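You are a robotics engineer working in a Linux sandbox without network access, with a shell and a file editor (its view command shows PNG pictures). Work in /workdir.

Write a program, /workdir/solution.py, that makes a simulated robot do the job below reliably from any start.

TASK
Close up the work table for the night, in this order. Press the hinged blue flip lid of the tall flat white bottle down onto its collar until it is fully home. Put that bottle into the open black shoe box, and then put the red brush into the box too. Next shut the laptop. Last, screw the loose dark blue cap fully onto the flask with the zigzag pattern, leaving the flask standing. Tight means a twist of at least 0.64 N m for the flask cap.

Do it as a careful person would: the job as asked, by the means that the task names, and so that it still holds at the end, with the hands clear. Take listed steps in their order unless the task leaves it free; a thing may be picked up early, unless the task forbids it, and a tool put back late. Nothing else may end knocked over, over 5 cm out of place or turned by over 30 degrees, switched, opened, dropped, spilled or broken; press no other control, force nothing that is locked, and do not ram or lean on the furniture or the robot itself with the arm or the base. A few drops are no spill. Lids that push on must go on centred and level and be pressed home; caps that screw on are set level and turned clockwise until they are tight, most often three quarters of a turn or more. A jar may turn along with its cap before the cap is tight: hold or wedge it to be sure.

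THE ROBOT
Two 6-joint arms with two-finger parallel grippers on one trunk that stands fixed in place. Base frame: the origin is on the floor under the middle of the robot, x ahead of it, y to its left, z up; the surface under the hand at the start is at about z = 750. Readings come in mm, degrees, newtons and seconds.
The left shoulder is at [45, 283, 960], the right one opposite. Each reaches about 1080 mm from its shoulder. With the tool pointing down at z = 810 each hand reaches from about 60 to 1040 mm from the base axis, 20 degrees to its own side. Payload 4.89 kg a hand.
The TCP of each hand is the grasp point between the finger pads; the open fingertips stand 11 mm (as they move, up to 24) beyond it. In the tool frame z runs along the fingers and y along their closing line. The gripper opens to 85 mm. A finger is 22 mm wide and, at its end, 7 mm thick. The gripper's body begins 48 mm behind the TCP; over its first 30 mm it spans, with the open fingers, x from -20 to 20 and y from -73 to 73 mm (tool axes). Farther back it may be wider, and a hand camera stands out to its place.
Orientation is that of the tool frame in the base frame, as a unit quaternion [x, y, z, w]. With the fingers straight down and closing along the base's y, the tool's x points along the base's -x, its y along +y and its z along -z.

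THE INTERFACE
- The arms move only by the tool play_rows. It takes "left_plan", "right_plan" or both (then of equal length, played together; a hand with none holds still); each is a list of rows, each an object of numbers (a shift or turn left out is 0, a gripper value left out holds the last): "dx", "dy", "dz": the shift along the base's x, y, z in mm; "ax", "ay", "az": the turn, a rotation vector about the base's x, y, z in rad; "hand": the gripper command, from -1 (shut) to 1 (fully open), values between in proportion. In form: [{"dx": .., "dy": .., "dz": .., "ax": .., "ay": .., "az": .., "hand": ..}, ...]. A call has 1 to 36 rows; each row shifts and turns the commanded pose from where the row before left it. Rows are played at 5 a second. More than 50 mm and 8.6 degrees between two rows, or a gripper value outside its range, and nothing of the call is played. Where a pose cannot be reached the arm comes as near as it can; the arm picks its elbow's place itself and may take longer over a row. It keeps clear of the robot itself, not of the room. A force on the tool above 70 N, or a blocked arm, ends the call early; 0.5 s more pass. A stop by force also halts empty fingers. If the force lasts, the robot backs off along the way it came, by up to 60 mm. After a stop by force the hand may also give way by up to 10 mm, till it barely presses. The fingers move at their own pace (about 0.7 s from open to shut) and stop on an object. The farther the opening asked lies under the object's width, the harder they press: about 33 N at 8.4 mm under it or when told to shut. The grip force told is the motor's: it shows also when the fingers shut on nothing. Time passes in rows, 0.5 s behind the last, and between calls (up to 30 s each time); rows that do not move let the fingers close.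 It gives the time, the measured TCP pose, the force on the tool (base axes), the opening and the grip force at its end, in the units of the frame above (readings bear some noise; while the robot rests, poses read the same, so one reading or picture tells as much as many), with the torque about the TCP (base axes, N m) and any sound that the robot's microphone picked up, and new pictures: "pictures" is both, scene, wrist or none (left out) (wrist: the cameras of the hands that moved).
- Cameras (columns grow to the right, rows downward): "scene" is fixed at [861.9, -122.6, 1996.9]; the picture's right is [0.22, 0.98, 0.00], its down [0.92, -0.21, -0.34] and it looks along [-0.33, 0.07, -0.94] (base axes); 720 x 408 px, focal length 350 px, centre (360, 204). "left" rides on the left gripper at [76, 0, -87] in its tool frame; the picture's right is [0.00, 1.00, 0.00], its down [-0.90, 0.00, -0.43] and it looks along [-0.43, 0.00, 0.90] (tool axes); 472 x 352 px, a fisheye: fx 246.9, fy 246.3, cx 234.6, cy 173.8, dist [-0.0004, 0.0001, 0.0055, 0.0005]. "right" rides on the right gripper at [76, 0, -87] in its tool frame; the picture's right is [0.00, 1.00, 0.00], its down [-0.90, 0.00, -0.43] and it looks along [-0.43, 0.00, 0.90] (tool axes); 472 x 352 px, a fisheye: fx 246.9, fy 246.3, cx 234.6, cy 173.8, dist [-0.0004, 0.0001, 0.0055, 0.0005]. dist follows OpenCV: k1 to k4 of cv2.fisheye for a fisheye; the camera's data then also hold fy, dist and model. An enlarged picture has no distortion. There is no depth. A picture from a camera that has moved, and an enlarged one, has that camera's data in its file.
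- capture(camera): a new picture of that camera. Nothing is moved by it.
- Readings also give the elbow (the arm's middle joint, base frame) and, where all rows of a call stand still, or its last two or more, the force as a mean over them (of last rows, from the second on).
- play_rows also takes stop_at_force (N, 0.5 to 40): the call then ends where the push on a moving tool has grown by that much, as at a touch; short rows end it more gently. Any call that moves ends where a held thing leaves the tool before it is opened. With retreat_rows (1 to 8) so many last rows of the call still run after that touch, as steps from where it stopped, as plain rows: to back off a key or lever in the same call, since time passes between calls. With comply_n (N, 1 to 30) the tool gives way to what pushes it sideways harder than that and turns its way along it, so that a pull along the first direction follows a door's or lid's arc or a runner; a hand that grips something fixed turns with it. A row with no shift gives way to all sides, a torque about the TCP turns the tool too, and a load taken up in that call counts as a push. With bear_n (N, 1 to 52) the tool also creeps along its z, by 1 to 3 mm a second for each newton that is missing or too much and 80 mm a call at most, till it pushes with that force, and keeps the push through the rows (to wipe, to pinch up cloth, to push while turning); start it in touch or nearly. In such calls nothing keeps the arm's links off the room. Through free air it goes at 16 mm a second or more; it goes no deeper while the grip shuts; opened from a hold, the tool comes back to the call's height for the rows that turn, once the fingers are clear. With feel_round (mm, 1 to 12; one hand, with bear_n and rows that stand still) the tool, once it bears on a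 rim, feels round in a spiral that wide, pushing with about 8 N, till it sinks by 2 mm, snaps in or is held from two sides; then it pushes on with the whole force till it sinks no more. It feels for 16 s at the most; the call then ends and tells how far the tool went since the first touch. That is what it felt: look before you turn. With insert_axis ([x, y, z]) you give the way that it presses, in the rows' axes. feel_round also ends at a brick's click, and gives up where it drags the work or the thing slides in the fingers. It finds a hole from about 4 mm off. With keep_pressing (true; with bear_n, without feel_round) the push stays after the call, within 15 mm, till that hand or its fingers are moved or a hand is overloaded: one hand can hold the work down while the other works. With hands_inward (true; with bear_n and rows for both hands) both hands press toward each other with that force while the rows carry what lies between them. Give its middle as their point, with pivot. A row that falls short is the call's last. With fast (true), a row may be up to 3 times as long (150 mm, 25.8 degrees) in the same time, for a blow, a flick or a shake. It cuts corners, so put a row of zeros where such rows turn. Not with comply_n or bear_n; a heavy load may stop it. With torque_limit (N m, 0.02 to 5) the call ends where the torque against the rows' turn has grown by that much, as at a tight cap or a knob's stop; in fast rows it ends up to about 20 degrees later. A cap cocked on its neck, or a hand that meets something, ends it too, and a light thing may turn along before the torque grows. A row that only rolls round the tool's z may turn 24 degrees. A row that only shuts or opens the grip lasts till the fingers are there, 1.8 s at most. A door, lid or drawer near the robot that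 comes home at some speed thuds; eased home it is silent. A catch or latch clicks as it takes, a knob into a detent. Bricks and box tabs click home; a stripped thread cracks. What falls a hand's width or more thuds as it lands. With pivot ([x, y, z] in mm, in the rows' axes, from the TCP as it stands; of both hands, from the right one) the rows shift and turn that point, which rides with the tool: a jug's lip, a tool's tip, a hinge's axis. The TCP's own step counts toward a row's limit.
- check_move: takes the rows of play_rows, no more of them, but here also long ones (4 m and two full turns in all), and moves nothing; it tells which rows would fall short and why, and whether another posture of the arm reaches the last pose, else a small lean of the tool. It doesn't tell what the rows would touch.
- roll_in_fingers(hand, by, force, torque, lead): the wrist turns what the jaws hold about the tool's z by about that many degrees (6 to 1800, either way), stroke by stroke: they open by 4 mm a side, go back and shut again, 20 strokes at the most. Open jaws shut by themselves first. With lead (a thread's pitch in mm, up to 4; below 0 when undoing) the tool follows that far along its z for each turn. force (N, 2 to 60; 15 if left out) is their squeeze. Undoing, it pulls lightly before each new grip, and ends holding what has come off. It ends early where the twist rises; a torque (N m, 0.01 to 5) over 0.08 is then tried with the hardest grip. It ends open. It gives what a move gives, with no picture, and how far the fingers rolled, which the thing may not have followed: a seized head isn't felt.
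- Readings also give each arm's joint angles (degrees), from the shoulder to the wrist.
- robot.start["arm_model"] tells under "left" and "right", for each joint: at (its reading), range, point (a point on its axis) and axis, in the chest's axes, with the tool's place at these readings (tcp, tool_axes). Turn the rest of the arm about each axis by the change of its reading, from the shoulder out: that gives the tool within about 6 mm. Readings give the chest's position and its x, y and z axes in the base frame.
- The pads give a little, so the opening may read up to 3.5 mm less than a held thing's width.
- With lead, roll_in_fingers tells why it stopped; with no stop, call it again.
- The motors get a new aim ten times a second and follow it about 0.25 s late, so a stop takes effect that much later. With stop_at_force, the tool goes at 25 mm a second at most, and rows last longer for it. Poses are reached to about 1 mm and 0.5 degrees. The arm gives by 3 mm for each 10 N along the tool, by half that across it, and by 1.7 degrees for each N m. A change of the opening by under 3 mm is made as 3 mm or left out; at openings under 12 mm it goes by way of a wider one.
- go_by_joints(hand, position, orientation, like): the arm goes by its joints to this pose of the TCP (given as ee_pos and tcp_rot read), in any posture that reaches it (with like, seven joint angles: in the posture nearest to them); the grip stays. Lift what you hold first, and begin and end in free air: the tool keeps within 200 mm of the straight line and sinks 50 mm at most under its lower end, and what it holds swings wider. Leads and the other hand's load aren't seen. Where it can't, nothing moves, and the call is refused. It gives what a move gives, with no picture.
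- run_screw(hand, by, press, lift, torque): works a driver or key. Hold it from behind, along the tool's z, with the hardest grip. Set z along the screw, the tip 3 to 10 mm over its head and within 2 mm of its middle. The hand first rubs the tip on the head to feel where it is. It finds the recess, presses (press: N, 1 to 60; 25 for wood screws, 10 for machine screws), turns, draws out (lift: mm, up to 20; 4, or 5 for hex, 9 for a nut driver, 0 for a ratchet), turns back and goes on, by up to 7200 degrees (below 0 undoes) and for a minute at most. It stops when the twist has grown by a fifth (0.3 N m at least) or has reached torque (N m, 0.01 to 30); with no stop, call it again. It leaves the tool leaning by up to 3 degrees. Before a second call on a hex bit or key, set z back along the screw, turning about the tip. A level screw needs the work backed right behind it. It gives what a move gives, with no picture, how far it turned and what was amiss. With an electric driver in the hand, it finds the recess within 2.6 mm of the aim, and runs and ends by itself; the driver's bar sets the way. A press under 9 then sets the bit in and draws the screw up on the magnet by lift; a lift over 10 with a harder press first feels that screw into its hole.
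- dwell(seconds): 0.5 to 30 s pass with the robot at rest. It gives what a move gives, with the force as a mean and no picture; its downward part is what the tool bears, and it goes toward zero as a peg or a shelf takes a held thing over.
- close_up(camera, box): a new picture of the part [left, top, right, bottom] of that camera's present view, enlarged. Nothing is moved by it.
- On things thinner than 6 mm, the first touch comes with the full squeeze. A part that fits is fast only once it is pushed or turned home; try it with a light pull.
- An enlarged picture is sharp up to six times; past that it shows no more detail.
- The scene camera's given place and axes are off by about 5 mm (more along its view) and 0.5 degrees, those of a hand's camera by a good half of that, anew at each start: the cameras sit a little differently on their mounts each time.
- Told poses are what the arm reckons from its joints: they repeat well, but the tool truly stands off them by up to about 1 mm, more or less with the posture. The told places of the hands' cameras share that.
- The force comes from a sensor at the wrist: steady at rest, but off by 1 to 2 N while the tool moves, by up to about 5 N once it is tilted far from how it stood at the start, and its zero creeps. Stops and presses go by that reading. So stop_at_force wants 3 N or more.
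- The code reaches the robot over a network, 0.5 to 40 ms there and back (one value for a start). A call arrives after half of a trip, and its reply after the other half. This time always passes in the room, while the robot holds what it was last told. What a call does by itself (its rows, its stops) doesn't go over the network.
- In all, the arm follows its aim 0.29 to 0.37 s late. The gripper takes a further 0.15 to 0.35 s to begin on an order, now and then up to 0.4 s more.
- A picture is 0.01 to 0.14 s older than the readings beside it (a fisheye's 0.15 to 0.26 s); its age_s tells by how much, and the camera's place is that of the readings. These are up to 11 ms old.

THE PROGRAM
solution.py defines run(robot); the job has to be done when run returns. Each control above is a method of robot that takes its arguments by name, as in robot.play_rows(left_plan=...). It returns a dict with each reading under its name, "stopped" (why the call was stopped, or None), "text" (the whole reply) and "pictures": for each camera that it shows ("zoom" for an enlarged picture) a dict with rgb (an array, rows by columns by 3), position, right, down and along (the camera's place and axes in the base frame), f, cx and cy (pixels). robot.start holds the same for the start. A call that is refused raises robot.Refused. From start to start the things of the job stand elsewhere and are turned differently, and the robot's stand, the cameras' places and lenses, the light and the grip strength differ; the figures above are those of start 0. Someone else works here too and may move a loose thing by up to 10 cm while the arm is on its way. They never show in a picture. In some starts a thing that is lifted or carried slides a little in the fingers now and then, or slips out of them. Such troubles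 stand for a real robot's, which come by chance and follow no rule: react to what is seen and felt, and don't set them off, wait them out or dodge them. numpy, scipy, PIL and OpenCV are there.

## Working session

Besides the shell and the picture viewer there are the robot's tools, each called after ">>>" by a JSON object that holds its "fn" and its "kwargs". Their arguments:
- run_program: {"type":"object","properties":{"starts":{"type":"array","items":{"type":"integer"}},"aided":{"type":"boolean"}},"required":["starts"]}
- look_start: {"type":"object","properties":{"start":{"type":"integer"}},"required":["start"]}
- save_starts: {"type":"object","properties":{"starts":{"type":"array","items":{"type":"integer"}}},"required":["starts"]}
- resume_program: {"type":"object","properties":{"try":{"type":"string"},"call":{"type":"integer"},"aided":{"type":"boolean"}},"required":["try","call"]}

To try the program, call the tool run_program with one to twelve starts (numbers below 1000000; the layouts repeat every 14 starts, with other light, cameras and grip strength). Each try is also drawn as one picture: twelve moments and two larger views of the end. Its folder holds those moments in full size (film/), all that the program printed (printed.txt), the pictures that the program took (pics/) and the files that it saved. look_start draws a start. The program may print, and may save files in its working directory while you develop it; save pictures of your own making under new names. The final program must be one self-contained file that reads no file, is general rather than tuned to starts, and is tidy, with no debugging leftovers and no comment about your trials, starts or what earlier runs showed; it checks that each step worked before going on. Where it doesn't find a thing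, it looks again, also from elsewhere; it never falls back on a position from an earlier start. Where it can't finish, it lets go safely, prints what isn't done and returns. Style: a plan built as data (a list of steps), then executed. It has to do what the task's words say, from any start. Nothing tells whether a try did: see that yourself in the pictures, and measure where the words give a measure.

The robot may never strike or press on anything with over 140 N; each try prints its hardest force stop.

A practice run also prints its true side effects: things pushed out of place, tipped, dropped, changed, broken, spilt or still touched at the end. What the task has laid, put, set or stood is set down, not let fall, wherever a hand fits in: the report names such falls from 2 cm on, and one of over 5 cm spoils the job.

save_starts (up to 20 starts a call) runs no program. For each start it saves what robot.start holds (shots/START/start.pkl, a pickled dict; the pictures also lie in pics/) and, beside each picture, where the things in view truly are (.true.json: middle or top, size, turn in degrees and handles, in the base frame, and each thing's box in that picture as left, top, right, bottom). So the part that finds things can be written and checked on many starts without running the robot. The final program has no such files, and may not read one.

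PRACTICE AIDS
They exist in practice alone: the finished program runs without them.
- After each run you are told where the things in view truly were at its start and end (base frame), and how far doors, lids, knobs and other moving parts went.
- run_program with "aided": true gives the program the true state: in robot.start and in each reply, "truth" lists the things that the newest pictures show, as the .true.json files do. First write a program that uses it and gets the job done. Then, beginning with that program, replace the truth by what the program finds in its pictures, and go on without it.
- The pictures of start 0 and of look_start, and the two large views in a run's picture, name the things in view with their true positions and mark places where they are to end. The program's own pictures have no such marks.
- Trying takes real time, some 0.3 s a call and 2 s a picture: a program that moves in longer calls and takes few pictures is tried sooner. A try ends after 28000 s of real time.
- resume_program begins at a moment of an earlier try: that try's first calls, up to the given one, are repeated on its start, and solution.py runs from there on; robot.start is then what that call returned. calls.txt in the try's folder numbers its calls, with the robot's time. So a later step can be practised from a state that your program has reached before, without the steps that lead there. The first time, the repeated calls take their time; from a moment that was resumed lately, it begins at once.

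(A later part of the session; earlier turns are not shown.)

>>> {"fn": "run_program", "kwargs": {"starts": [148,149,150,151,152,153,154,155,156,157,158,159]}}

```text
start 148: the program ran to its end; ended at 690 s after 343 calls; force stops 0; side effects: none; picture: runs/061_start148/film.png
truly, at the start (base frame, mm): cream cleaner flip lid middle [545.0, -30.0, 974.0], turned to 110.0 degrees (shut 0.0, open 150.0); cream cleaner middle [570.0, -13.0, 853.0], turned 123.0 degrees; shoe box middle [538.0, 328.0, 808.0], turned 130.0 degrees; red sole brush middle [726.0, 9.0, 770.0], turned 78.0 degrees; laptop lid middle [778.0, 268.0, 866.0], turned to 111.0 degrees (shut 0.0, open 111.0); zigzag-patterned flask middle [434.0, -146.0, 850.0], turned -143.0 degrees; foam cleaner pump middle [696.0, 77.0, 908.0], slid to -0.0 (shut 0.0, open 13.0); pump collar middle [700.0, 79.0, 823.0], turned -60.0 degrees
truly, at the end (base frame, mm): cream cleaner flip lid middle [473.0, 405.0, 964.0], turned to -0.0 degrees (shut 0.0, open 150.0); cream cleaner middle [472.0, 405.0, 857.0], turned 39.0 degrees; shoe box middle [538.0, 328.0, 808.0], turned 130.0 degrees; red sole brush middle [569.0, 289.0, 774.0], turned -140.0 degrees; laptop lid middle [923.0, 228.0, 771.0], turned to -0.0 degrees (shut 0.0, open 111.0); zigzag-patterned flask middle [434.0, -147.0, 850.0], turned -146.0 degrees
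truly, parts that move: cream cleaner flip lid turns from 0 (shut) to 150 (open) degrees: 110 at the start, -0 to 110 on the way, -0 at the end; laptop lid turns from 0 (shut) to 111 (open) degrees: 111 at the start, -0 to 111 on the way, -0 at the end; foam cleaner pump slides from 0 (shut) to 13 (open) mm: -0 at the start, -0 to -0 on the way, -0 at the end; tongue of the black right trainer turns from 0 (shut) to 50 (open) degrees: -0 at the start, -0 to -0 on the way, -0 at the end; tongue of the black left trainer turns from 0 (shut) to 50 (open) degrees: -0 at the start, -0 to -0 on the way, -0 at the end; laptop grave key slides from 0 (shut) to 2 (open) mm: -0 at the start, -0 to -0 on the way, -0 at the end; laptop one key slides from 0 (shut) to 2 (open) mm: -0 at the start, -0 to -0 on the way, -0 at the end; laptop two key slides from 0 (shut) to 2 (open) mm: -0 at the start, -0 to -0 on the way, -0 at the end
1. find the things on the table
2. press the bottle's flip lid home
  the flip lid was pressed down to +0.1 mm from home
3. put the bottle into the box
4. put the brush into the box
  the brush is no longer where it was
5. shut the laptop
  the laptop's lid was pressed down to +2.3 mm from shut
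6. screw the cap onto the flask
  the cap met a twist of 0.92 N m after 354 degrees
7. take the hands clear
Done.

start 149: the program ran to its end; ended at 643 s after 338 calls; force stops 0; side effects: none; picture: runs/061_start149/film.png
truly, at the start (base frame, mm): cream cleaner flip lid middle [325.0, 116.0, 974.0], turned to 110.0 degrees (shut 0.0, open 150.0); cream cleaner middle [296.0, 125.0, 853.0], turned -107.0 degrees; shoe box middle [529.0, 395.0, 808.0], turned 167.0 degrees; red sole brush middle [676.0, 59.0, 770.0], turned 78.0 degrees; laptop lid middle [728.0, 318.0, 866.0], turned to 111.0 degrees (shut 0.0, open 111.0); zigzag-patterned flask middle [474.0, -95.0, 850.0], turned -126.0 degrees; foam cleaner pump middle [646.0, 127.0, 908.0], slid to -0.0 (shut 0.0, open 13.0); pump collar middle [650.0, 129.0, 823.0], turned -60.0 degrees
truly, at the end (base frame, mm): cream cleaner flip lid middle [430.0, 418.0, 964.0], turned to -0.0 degrees (shut 0.0, open 150.0); cream cleaner middle [430.0, 418.0, 857.0], turned 78.0 degrees; shoe box middle [529.0, 395.0, 808.0], turned 167.0 degrees; red sole brush middle [559.0, 389.0, 774.0], turned -102.0 degrees; laptop lid middle [873.0, 278.0, 771.0], turned to -0.0 degrees (shut 0.0, open 111.0); zigzag-patterned flask middle [475.0, -95.0, 850.0], turned -129.0 degrees
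truly, parts that move: cream cleaner flip lid turns from 0 (shut) to 150 (open) degrees: 110 at the start, -0 to 110 on the way, -0 at the end; laptop lid turns from 0 (shut) to 111 (open) degrees: 111 at the start, -0 to 111 on the way, -0 at the end; foam cleaner pump slides from 0 (shut) to 13 (open) mm: -0 at the start, -0 to -0 on the way, -0 at the end; tongue of the black right trainer turns from 0 (shut) to 50 (open) degrees: -0 at the start, -0 to -0 on the way, -0 at the end; tongue of the black left trainer turns from 0 (shut) to 50 (open) degrees: -0 at the start, -0 to -0 on the way, -0 at the end; laptop grave key slides from 0 (shut) to 2 (open) mm: -0 at the start, -0 to -0 on the way, -0 at the end; laptop one key slides from 0 (shut) to 2 (open) mm: -0 at the start, -0 to -0 on the way, -0 at the end; laptop tab key slides from 0 (shut) to 2 (open) mm: -0 at the start, -0 to -0 on the way, -0 at the end
1. find the things on the table
2. press the bottle's flip lid home
  the flip lid was pressed down to +0.1 mm from home
3. put the bottle into the box
4. put the brush into the box
  the brush is no longer where it was
5. shut the laptop
  the laptop's lid was pressed down to +1.3 mm from shut
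6. screw the cap onto the flask
  the cap met a twist of 0.92 N m after 353 degrees
7. take the hands clear
Done.

start 150: the program ran to its end; ended at 996 s after 514 calls; force stops 0; side effects: none; picture: runs/061_start150/film.png
truly, at the start (base frame, mm): cream cleaner flip lid middle [373.0, -214.0, 974.0], turned to 110.0 degrees (shut 0.0, open 150.0); cream cleaner middle [343.0, -220.0, 853.0], turned -78.0 degrees; shoe box middle [428.0, 386.0, 808.0], turned -39.0 degrees; red sole brush middle [676.0, 9.0, 770.0], turned 78.0 degrees; laptop lid middle [728.0, 268.0, 866.0], turned to 111.0 degrees (shut 0.0, open 111.0); zigzag-patterned flask middle [434.0, -89.0, 850.0], turned -152.0 degrees; foam cleaner pump middle [646.0, 77.0, 908.0], slid to -0.0 (shut 0.0, open 13.0); pump collar middle [650.0, 79.0, 823.0], turned -60.0 degrees; foam cleaner bottle middle [650.0, 79.0, 812.0], turned -60.0 degrees; laptop f one key middle [774.0, 138.0, 765.0], slid to -0.0 (shut 0.0, open 2.0); laptop f two key middle [779.0, 156.0, 765.0], slid to -0.0 (shut 0.0, open 2.0); laptop f three key middle [784.0, 174.0, 765.0], slid to -0.0 (shut 0.0, open 2.0)
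truly, at the end (base frame, mm): cream cleaner flip lid middle [349.0, 448.0, 964.0], turned to -0.0 degrees (shut 0.0, open 150.0); cream cleaner middle [349.0, 448.0, 857.0], turned 54.0 degrees; shoe box middle [428.0, 386.0, 808.0], turned -39.0 degrees; red sole brush middle [457.0, 365.0, 774.0], turned 51.0 degrees; laptop lid middle [873.0, 228.0, 771.0], turned to -0.0 degrees (shut 0.0, open 111.0); zigzag-patterned flask middle [436.0, -87.0, 850.0], turned -163.0 degrees
truly, parts that move: cream cleaner flip lid turns from 0 (shut) to 150 (open) degrees: 110 at the start, -0 to 110 on the way, -0 at the end; laptop lid turns from 0 (shut) to 111 (open) degrees: 111 at the start, -0 to 111 on the way, -0 at the end; foam cleaner pump slides from 0 (shut) to 13 (open) mm: -0 at the start, -0 to -0 on the way, -0 at the end; laptop f one key slides from 0 (shut) to 2 (open) mm: -0 at the start, -0 to -0 on the way, -0 at the end; laptop f two key slides from 0 (shut) to 2 (open) mm: -0 at the start, -0 to -0 on the way, -0 at the end; laptop f three key slides from 0 (shut) to 2 (open) mm: -0 at the start, -0 to -0 on the way, -0 at the end; laptop grave key slides from 0 (shut) to 2 (open) mm: -0 at the start, -0 to -0 on the way, -0 at the end; laptop one key slides from 0 (shut) to 2 (open) mm: -0 at the start, -0 to -0 on the way, -0 at the end
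1. find the things on the table
2. press the bottle's flip lid home
  the flip lid was pressed down to +0.2 mm from home
3. put the bottle into the box
  the bottle slipped out of the fingers
4. put the brush into the box
  the brush is no longer where it was
5. shut the laptop
  the laptop's lid was pressed down to +1.7 mm from shut
6. screw the cap onto the flask
  the cap met a twist of 0.76 N m after 360 degrees
7. take the hands clear
Done.

start 151: the program ran to its end; ended at 910 s after 497 calls; force stops 0; side effects: none; picture: runs/061_start151/film.png
truly, at the start (base frame, mm): cream cleaner flip lid middle [481.0, -114.0, 974.0], turned to 110.0 degrees (shut 0.0, open 150.0); cream cleaner middle [463.0, -139.0, 853.0], turned -36.0 degrees; shoe box middle [497.0, 350.0, 808.0], turned -56.0 degrees; red sole brush middle [618.0, 124.0, 770.0], turned 97.0 degrees; laptop lid middle [777.0, 218.0, 866.0], turned to 111.0 degrees (shut 0.0, open 111.0); zigzag-patterned flask middle [467.0, -489.0, 850.0], turned -102.0 degrees; foam cleaner pump middle [696.0, 27.0, 908.0], slid to -0.0 (shut 0.0, open 13.0); flask cap middle [500.0, -400.0, 761.0], turned 90.0 degrees; stiff nylon shoe brush middle [725.0, -458.0, 768.0], turned 99.0 degrees; narrow detail brush middle [732.0, -377.0, 755.0], turned 107.0 degrees; pump collar middle [700.0, 29.0, 823.0], turned -60.0 degrees; horsehair shoe brush middle [721.0, -526.0, 772.0], turned 99.0 degrees; tongue of the black left trainer middle [748.0, -631.0, 838.0], turned to -0.0 degrees (shut 0.0, open 50.0); steel bowl middle [737.0, -193.0, 798.0], turned 90.0 degrees
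truly, at the end (base frame, mm): cream cleaner flip lid middle [557.0, 265.0, 964.0], turned to -0.0 degrees (shut 0.0, open 150.0); cream cleaner middle [557.0, 265.0, 857.0], turned 36.0 degrees; shoe box middle [497.0, 350.0, 808.0], turned -56.0 degrees; red sole brush middle [470.0, 392.0, 774.0], turned 34.0 degrees; laptop lid middle [923.0, 178.0, 771.0], turned to -0.0 degrees (shut 0.0, open 111.0); zigzag-patterned flask middle [467.0, -489.0, 850.0], turned -106.0 degrees; flask cap middle [467.0, -489.0, 962.0], turned 70.0 degrees
truly, parts that move: cream cleaner flip lid turns from 0 (shut) to 150 (open) degrees: 110 at the start, -0 to 110 on the way, -0 at the end; laptop lid turns from 0 (shut) to 111 (open) degrees: 111 at the start, -0 to 111 on the way, -0 at the end; foam cleaner pump slides from 0 (shut) to 13 (open) mm: -0 at the start, -0 to -0 on the way, -0 at the end; tongue of the black left trainer turns from 0 (shut) to 50 (open) degrees: -0 at the start, -0 to -0 on the way, -0 at the end; laptop tab key slides from 0 (shut) to 2 (open) mm: -0 at the start, -0 to -0 on the way, -0 at the end; laptop caps key slides from 0 (shut) to 2 (open) mm: -0 at the start, -0 to -0 on the way, -0 at the end; laptop shift key slides from 0 (shut) to 2 (open) mm: -0 at the start, -0 to -0 on the way, -0 at the end; laptop ctrl key slides from 0 (shut) to 2 (open) mm: -0 at the start, -0 to -0 on the way, -0 at the end
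1. find the things on the table
2. press the bottle's flip lid home
  the flip lid was pressed down to +0.2 mm from home
3. put the bottle into the box
4. put the brush into the box
5. shut the laptop
  the laptop's lid was pressed down to +1.9 mm from shut
6. screw the cap onto the flask
  the cap slipped out of the fingers
  the cap slipped out of the fingers
  the cap met a twist of 0.92 N m after 353 degrees
7. take the hands clear
Done.

start 152: the program ran to its end; ended at 662 s after 342 calls; force stops 0; side effects: none; picture: runs/061_start152/film.png
truly, at the start (base frame, mm): cream cleaner flip lid middle [328.0, -4.0, 974.0], turned to 110.0 degrees (shut 0.0, open 150.0); cream cleaner middle [345.0, 21.0, 853.0], turned 146.0 degrees; shoe box middle [505.0, 381.0, 808.0], turned 146.0 degrees; red sole brush middle [676.0, 9.0, 770.0], turned 78.0 degrees; laptop lid middle [728.0, 268.0, 866.0], turned to 111.0 degrees (shut 0.0, open 111.0); zigzag-patterned flask middle [515.0, -148.0, 850.0], turned 91.0 degrees; foam cleaner pump middle [646.0, 77.0, 908.0], slid to -0.0 (shut 0.0, open 13.0); pump collar middle [650.0, 79.0, 823.0], turned -60.0 degrees; foam cleaner bottle middle [650.0, 79.0, 812.0], turned -60.0 degrees
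truly, at the end (base frame, mm): cream cleaner flip lid middle [420.0, 438.0, 964.0], turned to -0.0 degrees (shut 0.0, open 150.0); cream cleaner middle [420.0, 438.0, 857.0], turned -122.0 degrees; shoe box middle [505.0, 381.0, 808.0], turned 146.0 degrees; red sole brush middle [538.0, 360.0, 774.0], turned -123.0 degrees; laptop lid middle [873.0, 228.0, 771.0], turned to -0.0 degrees (shut 0.0, open 111.0); zigzag-patterned flask middle [515.0, -148.0, 850.0], turned 88.0 degrees
truly, parts that move: cream cleaner flip lid turns from 0 (shut) to 150 (open) degrees: 110 at the start, -0 to 110 on the way, -0 at the end; laptop lid turns from 0 (shut) to 111 (open) degrees: 111 at the start, -0 to 111 on the way, -0 at the end; foam cleaner pump slides from 0 (shut) to 13 (open) mm: -0 at the start, -0 to -0 on the way, -0 at the end; tongue of the black right trainer turns from 0 (shut) to 50 (open) degrees: -0 at the start, -0 to -0 on the way, -0 at the end; tongue of the black left trainer turns from 0 (shut) to 50 (open) degrees: -0 at the start, -0 to -0 on the way, -0 at the end; laptop grave key slides from 0 (shut) to 2 (open) mm: -0 at the start, -0 to -0 on the way, -0 at the end; laptop one key slides from 0 (shut) to 2 (open) mm: -0 at the start, -0 to -0 on the way, -0 at the end; laptop two key slides from 0 (shut) to 2 (open) mm: -0 at the start, -0 to -0 on the way, -0 at the end
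1. find the things on the table
2. press the bottle's flip lid home
  the flip lid was pressed down to -0.1 mm from home
3. put the bottle into the box
4. put the brush into the box
5. shut the laptop
  the laptop's lid was pressed down to +1.3 mm from shut
6. screw the cap onto the flask
  the cap met a twist of 0.76 N m after 356 degrees
7. take the hands clear
Done.

start 153: the program ran to its end; ended at 646 s after 343 calls; force stops 0; side effects: none; picture: runs/061_start153/film.png
truly, at the start (base frame, mm): cream cleaner flip lid middle [512.0, 210.0, 974.0], turned to 110.0 degrees (shut 0.0, open 150.0); cream cleaner middle [508.0, 180.0, 853.0], turned -7.0 degrees; shoe box middle [472.0, 423.0, 808.0], turned 159.0 degrees; red sole brush middle [726.0, 9.0, 770.0], turned 78.0 degrees; laptop lid middle [778.0, 268.0, 866.0], turned to 111.0 degrees (shut 0.0, open 111.0); zigzag-patterned flask middle [497.0, -146.0, 850.0], turned -86.0 degrees; foam cleaner pump middle [696.0, 77.0, 908.0], slid to -0.0 (shut 0.0, open 13.0); pump collar middle [700.0, 79.0, 823.0], turned -60.0 degrees
truly, at the end (base frame, mm): cream cleaner flip lid middle [378.0, 458.0, 964.0], turned to -0.0 degrees (shut 0.0, open 150.0); cream cleaner middle [378.0, 458.0, 857.0], turned 72.0 degrees; shoe box middle [472.0, 423.0, 808.0], turned 159.0 degrees; red sole brush middle [519.0, 407.0, 774.0], turned -110.0 degrees; laptop lid middle [923.0, 228.0, 771.0], turned to -0.0 degrees (shut 0.0, open 111.0); zigzag-patterned flask middle [497.0, -145.0, 850.0], turned -92.0 degrees
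truly, parts that move: cream cleaner flip lid turns from 0 (shut) to 150 (open) degrees: 110 at the start, -0 to 110 on the way, -0 at the end; laptop lid turns from 0 (shut) to 111 (open) degrees: 111 at the start, -0 to 111 on the way, -0 at the end; foam cleaner pump slides from 0 (shut) to 13 (open) mm: -0 at the start, -0 to -0 on the way, -0 at the end; tongue of the black right trainer turns from 0 (shut) to 50 (open) degrees: -0 at the start, -0 to -0 on the way, -0 at the end; tongue of the black left trainer turns from 0 (shut) to 50 (open) degrees: -0 at the start, -0 to -0 on the way, -0 at the end; laptop f one key slides from 0 (shut) to 2 (open) mm: -0 at the start, -0 to -0 on the way, -0 at the end; laptop f two key slides from 0 (shut) to 2 (open) mm: -0 at the start, -0 to -0 on the way, -0 at the end; laptop grave key slides from 0 (shut) to 2 (open) mm: -0 at the start, -0 to -0 on the way, -0 at the end
1. find the things on the table
2. press the bottle's flip lid home
  the flip lid was pressed down to +0.4 mm from home
3. put the bottle into the box
4. put the brush into the box
5. shut the laptop
  the laptop's lid was pressed down to +2.0 mm from shut
6. screw the cap onto the flask
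  the cap met a twist of 0.76 N m after 356 degrees
7. take the hands clear
Done.

start 154: the program ran to its end; ended at 705 s after 365 calls; force stops 0; side effects: none; picture: runs/061_start154/film.png
truly, at the start (base frame, mm): cream cleaner flip lid middle [360.0, 52.0, 974.0], turned to 110.0 degrees (shut 0.0, open 150.0); cream cleaner middle [385.0, 35.0, 853.0], turned 56.0 degrees; shoe box middle [456.0, 375.0, 808.0], turned -173.0 degrees; red sole brush middle [726.0, 9.0, 770.0], turned 78.0 degrees; laptop lid middle [778.0, 268.0, 866.0], turned to 111.0 degrees (shut 0.0, open 111.0); zigzag-patterned flask middle [522.0, -465.0, 850.0], turned 49.0 degrees; foam cleaner pump middle [696.0, 77.0, 908.0], slid to -0.0 (shut 0.0, open 13.0); pump collar middle [700.0, 79.0, 823.0], turned -60.0 degrees; foam cleaner bottle middle [700.0, 79.0, 812.0], turned -60.0 degrees
truly, at the end (base frame, mm): cream cleaner flip lid middle [357.0, 366.0, 964.0], turned to -0.0 degrees (shut 0.0, open 150.0); cream cleaner middle [357.0, 366.0, 857.0], turned -84.0 degrees; shoe box middle [456.0, 375.0, 808.0], turned -173.0 degrees; red sole brush middle [497.0, 381.0, 774.0], turned -84.0 degrees; laptop lid middle [923.0, 228.0, 771.0], turned to -0.0 degrees (shut 0.0, open 111.0); zigzag-patterned flask middle [522.0, -465.0, 850.0], turned 45.0 degrees; flask cap middle [522.0, -465.0, 962.0], turned -50.0 degrees
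truly, parts that move: cream cleaner flip lid turns from 0 (shut) to 150 (open) degrees: 110 at the start, -0 to 110 on the way, -0 at the end; laptop lid turns from 0 (shut) to 111 (open) degrees: 111 at the start, -0 to 111 on the way, -0 at the end; foam cleaner pump slides from 0 (shut) to 13 (open) mm: -0 at the start, -0 to -0 on the way, -0 at the end; laptop one key slides from 0 (shut) to 2 (open) mm: -0 at the start, -0 to -0 on the way, -0 at the end; laptop tab key slides from 0 (shut) to 2 (open) mm: -0 at the start, -0 to -0 on the way, -0 at the end; laptop caps key slides from 0 (shut) to 2 (open) mm: -0 at the start, -0 to -0 on the way, -0 at the end; laptop shift key slides from 0 (shut) to 2 (open) mm: -0 at the start, -0 to -0 on the way, -0 at the end; laptop ctrl key slides from 0 (shut) to 2 (open) mm: -0 at the start, -0 to -0 on the way, -0 at the end
1. find the things on the table
2. press the bottle's flip lid home
  the flip lid was pressed down to -0.1 mm from home
3. put the bottle into the box
4. put the brush into the box
5. shut the laptop
  the laptop's lid was pressed down to +1.8 mm from shut
6. screw the cap onto the flask
  the cap met a twist of 0.92 N m after 354 degrees
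7. take the hands clear
Done.

start 155: the program ran to its end; ended at 653 s after 344 calls; force stops 0; side effects: none; picture: runs/061_start155/film.png
truly, at the start (base frame, mm): cream cleaner flip lid middle [514.0, 150.0, 974.0], turned to 110.0 degrees (shut 0.0, open 150.0); cream cleaner middle [543.0, 141.0, 853.0], turned 74.0 degrees; shoe box middle [435.0, 434.0, 808.0], turned -165.0 degrees; red sole brush middle [676.0, 9.0, 770.0], turned 78.0 degrees; laptop lid middle [728.0, 268.0, 866.0], turned to 111.0 degrees (shut 0.0, open 111.0); zigzag-patterned flask middle [453.0, -151.0, 850.0], turned 52.0 degrees; foam cleaner pump middle [646.0, 77.0, 908.0], slid to -0.0 (shut 0.0, open 13.0); pump collar middle [650.0, 79.0, 823.0], turned -60.0 degrees; foam cleaner bottle middle [650.0, 79.0, 812.0], turned -60.0 degrees
truly, at the end (base frame, mm): cream cleaner flip lid middle [533.0, 461.0, 964.0], turned to -0.0 degrees (shut 0.0, open 150.0); cream cleaner middle [532.0, 461.0, 857.0], turned 104.0 degrees; shoe box middle [435.0, 434.0, 808.0], turned -165.0 degrees; red sole brush middle [398.0, 426.0, 774.0], turned -75.0 degrees; laptop lid middle [873.0, 228.0, 771.0], turned to -0.0 degrees (shut 0.0, open 111.0); zigzag-patterned flask middle [453.0, -152.0, 850.0], turned 50.0 degrees
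truly, parts that move: cream cleaner flip lid turns from 0 (shut) to 150 (open) degrees: 110 at the start, -0 to 110 on the way, -0 at the end; laptop lid turns from 0 (shut) to 111 (open) degrees: 111 at the start, -0 to 111 on the way, -0 at the end; foam cleaner pump slides from 0 (shut) to 13 (open) mm: -0 at the start, -0 to -0 on the way, -0 at the end; tongue of the black right trainer turns from 0 (shut) to 50 (open) degrees: -0 at the start, -0 to -0 on the way, -0 at the end; tongue of the black left trainer turns from 0 (shut) to 50 (open) degrees: -0 at the start, -0 to -0 on the way, -0 at the end; laptop esc key slides from 0 (shut) to 2 (open) mm: -0 at the start, -0 to -0 on the way, -0 at the end; laptop f one key slides from 0 (shut) to 2 (open) mm: -0 at the start, -0 to -0 on the way, -0 at the end; laptop f two key slides from 0 (shut) to 2 (open) mm: -0 at the start, -0 to -0 on the way, -0 at the end
1. find the things on the table
2. press the bottle's flip lid home
  the flip lid was pressed down to +0.1 mm from home
3. put the bottle into the box
4. put the brush into the box
5. shut the laptop
  the laptop's lid was pressed down to +1.4 mm from shut
6. screw the cap onto the flask
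  the cap met a twist of 0.92 N m after 351 degrees
7. take the hands clear
Done.

start 156: the program ran to its end; ended at 858 s after 421 calls; force stops 0; side effects: none; picture: runs/061_start156/film.png
truly, at the start (base frame, mm): cream cleaner flip lid middle [496.0, -110.0, 974.0], turned to 110.0 degrees (shut 0.0, open 150.0); cream cleaner middle [488.0, -140.0, 853.0], turned -15.0 degrees; shoe box middle [509.0, 306.0, 808.0], turned -146.0 degrees; red sole brush middle [676.0, 9.0, 770.0], turned 79.0 degrees; laptop lid middle [727.0, 268.0, 866.0], turned to 111.0 degrees (shut 0.0, open 111.0); zigzag-patterned flask middle [412.0, -243.0, 850.0], turned -95.0 degrees; tongue of the black left trainer middle [698.0, -581.0, 838.0], turned to -0.0 degrees (shut 0.0, open 50.0); stiff nylon shoe brush middle [675.0, -408.0, 768.0], turned 99.0 degrees; horsehair shoe brush middle [671.0, -476.0, 772.0], turned 99.0 degrees; narrow detail brush middle [682.0, -327.0, 755.0], turned 107.0 degrees; dark grey towel middle [943.0, -593.0, 1272.0], its own corners [[1179.0, -547.0, 1024.0], [719.0, -591.0, 1045.0], [708.0, -638.0, 1023.0], [1158.0, -561.0, 1042.0]], 5% lying open; flask cap middle [450.0, -350.0, 761.0], turned 90.0 degrees; foam cleaner pump middle [646.0, 77.0, 908.0], slid to -0.0 (shut 0.0, open 13.0); black left trainer middle [696.0, -579.0, 811.0], turned 98.0 degrees; steel bowl middle [687.0, -143.0, 798.0], turned 90.0 degrees
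truly, at the end (base frame, mm): cream cleaner flip lid middle [427.0, 251.0, 964.0], turned to -0.0 degrees (shut 0.0, open 150.0); cream cleaner middle [427.0, 251.0, 857.0], turned -56.0 degrees; shoe box middle [509.0, 306.0, 808.0], turned -146.0 degrees; red sole brush middle [544.0, 328.0, 774.0], turned -56.0 degrees; laptop lid middle [873.0, 228.0, 771.0], turned to -0.0 degrees (shut 0.0, open 111.0); zigzag-patterned flask middle [411.0, -244.0, 850.0], turned -98.0 degrees
truly, parts that move: cream cleaner flip lid turns from 0 (shut) to 150 (open) degrees: 110 at the start, -0 to 110 on the way, -0 at the end; laptop lid turns from 0 (shut) to 111 (open) degrees: 111 at the start, -0 to 111 on the way, -0 at the end; tongue of the black left trainer turns from 0 (shut) to 50 (open) degrees: -0 at the start, -0 to -0 on the way, -0 at the end; foam cleaner pump slides from 0 (shut) to 13 (open) mm: -0 at the start, -0 to -0 on the way, -0 at the end; laptop grave key slides from 0 (shut) to 2 (open) mm: -0 at the start, -0 to -0 on the way, -0 at the end; laptop one key slides from 0 (shut) to 2 (open) mm: -0 at the start, -0 to -0 on the way, -0 at the end; laptop two key slides from 0 (shut) to 2 (open) mm: -0 at the start, -0 to -0 on the way, -0 at the end; laptop three key slides from 0 (shut) to 2 (open) mm: -0 at the start, -0 to -0 on the way, -0 at the end
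1. find the things on the table
2. press the bottle's flip lid home
  the flip lid was pressed down to +0.1 mm from home
3. put the bottle into the box
4. put the brush into the box
  the brush is no longer where it was
5. shut the laptop
  the laptop's lid was pressed down to +1.3 mm from shut
6. screw the cap onto the flask
  the cap met a twist of 0.92 N m after 353 degrees
7. take the hands clear
Done.

start 157: the program ran to its end; ended at 703 s after 346 calls; force stops 0; side effects: none; picture: runs/061_start157/film.png
truly, at the start (base frame, mm): cream cleaner flip lid middle [499.0, -156.0, 974.0], turned to 110.0 degrees (shut 0.0, open 150.0); cream cleaner middle [471.0, -168.0, 853.0], turned -66.0 degrees; shoe box middle [433.0, 177.0, 808.0], turned -104.0 degrees; red sole brush middle [676.0, 9.0, 770.0], turned 78.0 degrees; laptop lid middle [728.0, 268.0, 866.0], turned to 111.0 degrees (shut 0.0, open 111.0); zigzag-patterned flask middle [345.0, -115.0, 850.0], turned -173.0 degrees; foam cleaner pump middle [646.0, 77.0, 908.0], slid to -0.0 (shut 0.0, open 13.0); pump collar middle [650.0, 79.0, 823.0], turned -60.0 degrees; foam cleaner bottle middle [650.0, 79.0, 812.0], turned -60.0 degrees; flask cap middle [450.0, -350.0, 761.0], turned 90.0 degrees; steel bowl middle [687.0, -144.0, 798.0], turned 90.0 degrees
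truly, at the end (base frame, mm): cream cleaner flip lid middle [407.0, 80.0, 964.0], turned to -0.0 degrees (shut 0.0, open 150.0); cream cleaner middle [407.0, 80.0, 857.0], turned -14.0 degrees; shoe box middle [433.0, 177.0, 808.0], turned -105.0 degrees; red sole brush middle [442.0, 216.0, 774.0], turned -15.0 degrees; laptop lid middle [873.0, 228.0, 771.0], turned to -0.0 degrees (shut 0.0, open 111.0); zigzag-patterned flask middle [344.0, -115.0, 850.0], turned -175.0 degrees
truly, parts that move: cream cleaner flip lid turns from 0 (shut) to 150 (open) degrees: 110 at the start, -0 to 110 on the way, -0 at the end; laptop lid turns from 0 (shut) to 111 (open) degrees: 111 at the start, -0 to 111 on the way, -0 at the end; foam cleaner pump slides from 0 (shut) to 13 (open) mm: -0 at the start, -0 to -0 on the way, -0 at the end; laptop tab key slides from 0 (shut) to 2 (open) mm: -0 at the start, -0 to -0 on the way, -0 at the end; laptop caps key slides from 0 (shut) to 2 (open) mm: -0 at the start, -0 to -0 on the way, -0 at the end; laptop shift key slides from 0 (shut) to 2 (open) mm: -0 at the start, -0 to -0 on the way, -0 at the end; laptop grave key slides from 0 (shut) to 2 (open) mm: -0 at the start, -0 to -0 on the way, -0 at the end; laptop one key slides from 0 (shut) to 2 (open) mm: -0 at the start, -0 to -0 on the way, -0 at the end
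1. find the things on the table
2. press the bottle's flip lid home
  the flip lid was pressed down to -0.4 mm from home
3. put the bottle into the box
4. put the brush into the box
5. shut the laptop
  the laptop's lid was pressed down to +2.0 mm from shut
6. screw the cap onto the flask
  the cap met a twist of 0.92 N m after 352 degrees
7. take the hands clear
Done.

start 158: the program ran to its end; ended at 416 s after 181 calls; force stops 24, the hardest at 113 N; side effects: red brush is still touched; picture: runs/061_start158/film.png
truly, at the start (base frame, mm): cream cleaner flip lid middle [431.0, 109.0, 974.0], turned to 110.0 degrees (shut 0.0, open 150.0); cream cleaner middle [431.0, 79.0, 853.0], turned -1.0 degrees; shoe box middle [429.0, 289.0, 808.0], turned 103.0 degrees; red sole brush middle [676.0, 59.0, 770.0], turned 78.0 degrees; laptop lid middle [728.0, 318.0, 866.0], turned to 111.0 degrees (shut 0.0, open 111.0); zigzag-patterned flask middle [436.0, -89.0, 850.0], turned -26.0 degrees; foam cleaner pump middle [646.0, 127.0, 908.0], slid to -0.0 (shut 0.0, open 13.0); pump collar middle [650.0, 129.0, 823.0], turned -60.0 degrees; foam cleaner bottle middle [650.0, 129.0, 812.0], turned -60.0 degrees
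truly, at the end (base frame, mm): cream cleaner flip lid middle [408.0, 385.0, 964.0], turned to -0.0 degrees (shut 0.0, open 150.0); cream cleaner middle [408.0, 386.0, 857.0], turned 15.0 degrees; shoe box middle [429.0, 289.0, 808.0], turned 103.0 degrees; red sole brush middle [671.0, 325.0, 916.0], turned -10.0 degrees; laptop lid middle [739.0, 316.0, 870.0], turned to 104.7 degrees (shut 0.0, open 111.0); zigzag-patterned flask middle [436.0, -89.0, 850.0], turned -26.0 degrees; laptop f ten key middle [820.0, 351.0, 765.0], slid to -0.0 (shut 0.0, open 2.0); laptop f nine key middle [815.0, 333.0, 765.0], slid to -0.0 (shut 0.0, open 2.0); laptop f eight key middle [810.0, 315.0, 765.0], slid to -0.0 (shut 0.0, open 2.0); laptop f seven key middle [804.0, 297.0, 765.0], slid to -0.0 (shut 0.0, open 2.0); laptop zero key middle [835.0, 347.0, 765.0], slid to -0.0 (shut 0.0, open 2.0); laptop nine key middle [830.0, 329.0, 765.0], slid to -0.0 (shut 0.0, open 2.0); laptop eight key middle [825.0, 311.0, 765.0], slid to -0.0 (shut 0.0, open 2.0); laptop f six key middle [799.0, 279.0, 765.0], slid to -0.0 (shut 0.0, open 2.0); laptop seven key middle [820.0, 293.0, 765.0], slid to -0.0 (shut 0.0, open 2.0); laptop f five key middle [794.0, 261.0, 765.0], slid to -0.0 (shut 0.0, open 2.0)
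truly, parts that move: cream cleaner flip lid turns from 0 (shut) to 150 (open) degrees: 110 at the start, -0 to 110 on the way, -0 at the end; laptop lid turns from 0 (shut) to 111 (open) degrees: 111 at the start, 104.7 to 111.8 on the way, 104.7 at the end; foam cleaner pump slides from 0 (shut) to 13 (open) mm: -0 at the start, -0 to -0 on the way, -0 at the end; tongue of the black right trainer turns from 0 (shut) to 50 (open) degrees: -0 at the start, -0 to -0 on the way, -0 at the end; tongue of the black left trainer turns from 0 (shut) to 50 (open) degrees: -0 at the start, -0 to -0 on the way, -0 at the end; laptop esc key slides from 0 (shut) to 2 (open) mm: -0 at the start, -0 to -0 on the way, -0 at the end; laptop f one key slides from 0 (shut) to 2 (open) mm: -0 at the start, -0 to -0 on the way, -0 at the end; laptop grave key slides from 0 (shut) to 2 (open) mm: -0 at the start, -0 to -0 on the way, -0 at the end
1. find the things on the table
2. press the bottle's flip lid home
  the flip lid was pressed down to +0.0 mm from home
3. put the bottle into the box
4. put the brush into the box
  the left arm was stopped on its way
  the left arm was stopped on its way
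  the left arm was stopped on its way
  the left arm was stopped on its way
  the left arm was stopped on its way
  the left arm was stopped on its way
  the left arm was stopped on its way
  the left arm was stopped on its way
  the left arm was stopped on its way
  the left arm was stopped on its way
  the left arm was stopped on its way
  the left arm was stopped on its way
  the left arm was stopped on its way
  the left arm was stopped on its way
  the left arm was stopped on its way
  the left arm was stopped on its way
  the left arm was stopped on its way
  the left arm was stopped on its way
  the left arm was stopped on its way
  the left arm was stopped on its way
  the left arm was stopped on its way
  the left arm was stopped on its way
  the left arm was stopped on its way
  the left arm was stopped on its way
Not done: put the brush into the box; shut the laptop; screw the cap onto the flask

start 159: the program ran to its end; ended at 667 s after 344 calls; force stops 0; side effects: none; picture: runs/061_start159/film.png
truly, at the start (base frame, mm): cream cleaner flip lid middle [389.0, -5.0, 974.0], turned to 110.0 degrees (shut 0.0, open 150.0); cream cleaner middle [415.0, 11.0, 853.0], turned 121.0 degrees; shoe box middle [397.0, 332.0, 808.0], turned -172.0 degrees; red sole brush middle [676.0, 9.0, 770.0], turned 78.0 degrees; laptop lid middle [728.0, 268.0, 866.0], turned to 111.0 degrees (shut 0.0, open 111.0); zigzag-patterned flask middle [376.0, -235.0, 850.0], turned -119.0 degrees; foam cleaner pump middle [646.0, 77.0, 908.0], slid to -0.0 (shut 0.0, open 13.0); pump collar middle [650.0, 79.0, 823.0], turned -60.0 degrees; steel bowl middle [687.0, -144.0, 798.0], turned 90.0 degrees; flask cap middle [450.0, -350.0, 761.0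], turned 90.0 degrees; foam cleaner bottle middle [650.0, 79.0, 812.0], turned -60.0 degrees; narrow detail brush middle [682.0, -327.0, 755.0], turned 107.0 degrees
truly, at the end (base frame, mm): cream cleaner flip lid middle [297.0, 318.0, 964.0], turned to -0.0 degrees (shut 0.0, open 150.0); cream cleaner middle [296.0, 318.0, 857.0], turned 99.0 degrees; shoe box middle [397.0, 332.0, 808.0], turned -172.0 degrees; red sole brush middle [435.0, 338.0, 774.0], turned 98.0 degrees; laptop lid middle [873.0, 228.0, 771.0], turned to -0.0 degrees (shut 0.0, open 111.0); zigzag-patterned flask middle [376.0, -234.0, 850.0], turned -120.0 degrees
truly, parts that move: cream cleaner flip lid turns from 0 (shut) to 150 (open) degrees: 110 at the start, -0 to 110 on the way, -0 at the end; laptop lid turns from 0 (shut) to 111 (open) degrees: 111 at the start, -0 to 111 on the way, -0 at the end; foam cleaner pump slides from 0 (shut) to 13 (open) mm: -0 at the start, -0 to -0 on the way, -0 at the end; tongue of the black right trainer turns from 0 (shut) to 50 (open) degrees: -0 at the start, -0 to -0 on the way, -0 at the end; tongue of the black left trainer turns from 0 (shut) to 50 (open) degrees: -0 at the start, -0 to -0 on the way, -0 at the end; laptop grave key slides from 0 (shut) to 2 (open) mm: -0 at the start, -0 to -0 on the way, -0 at the end; laptop one key slides from 0 (shut) to 2 (open) mm: -0 at the start, -0 to -0 on the way, -0 at the end; laptop two key slides from 0 (shut) to 2 (open) mm: -0 at the start, -0 to -0 on the way, -0 at the end
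1. find the things on the table
2. press the bottle's flip lid home
  the flip lid was pressed down to +0.5 mm from home
3. put the bottle into the box
4. put the brush into the box
5. shut the laptop
  the laptop's lid was pressed down to +2.1 mm from shut
6. screw the cap onto the flask
  the cap met a twist of 0.92 N m after 351 degrees
7. take the hands clear
Done.
```

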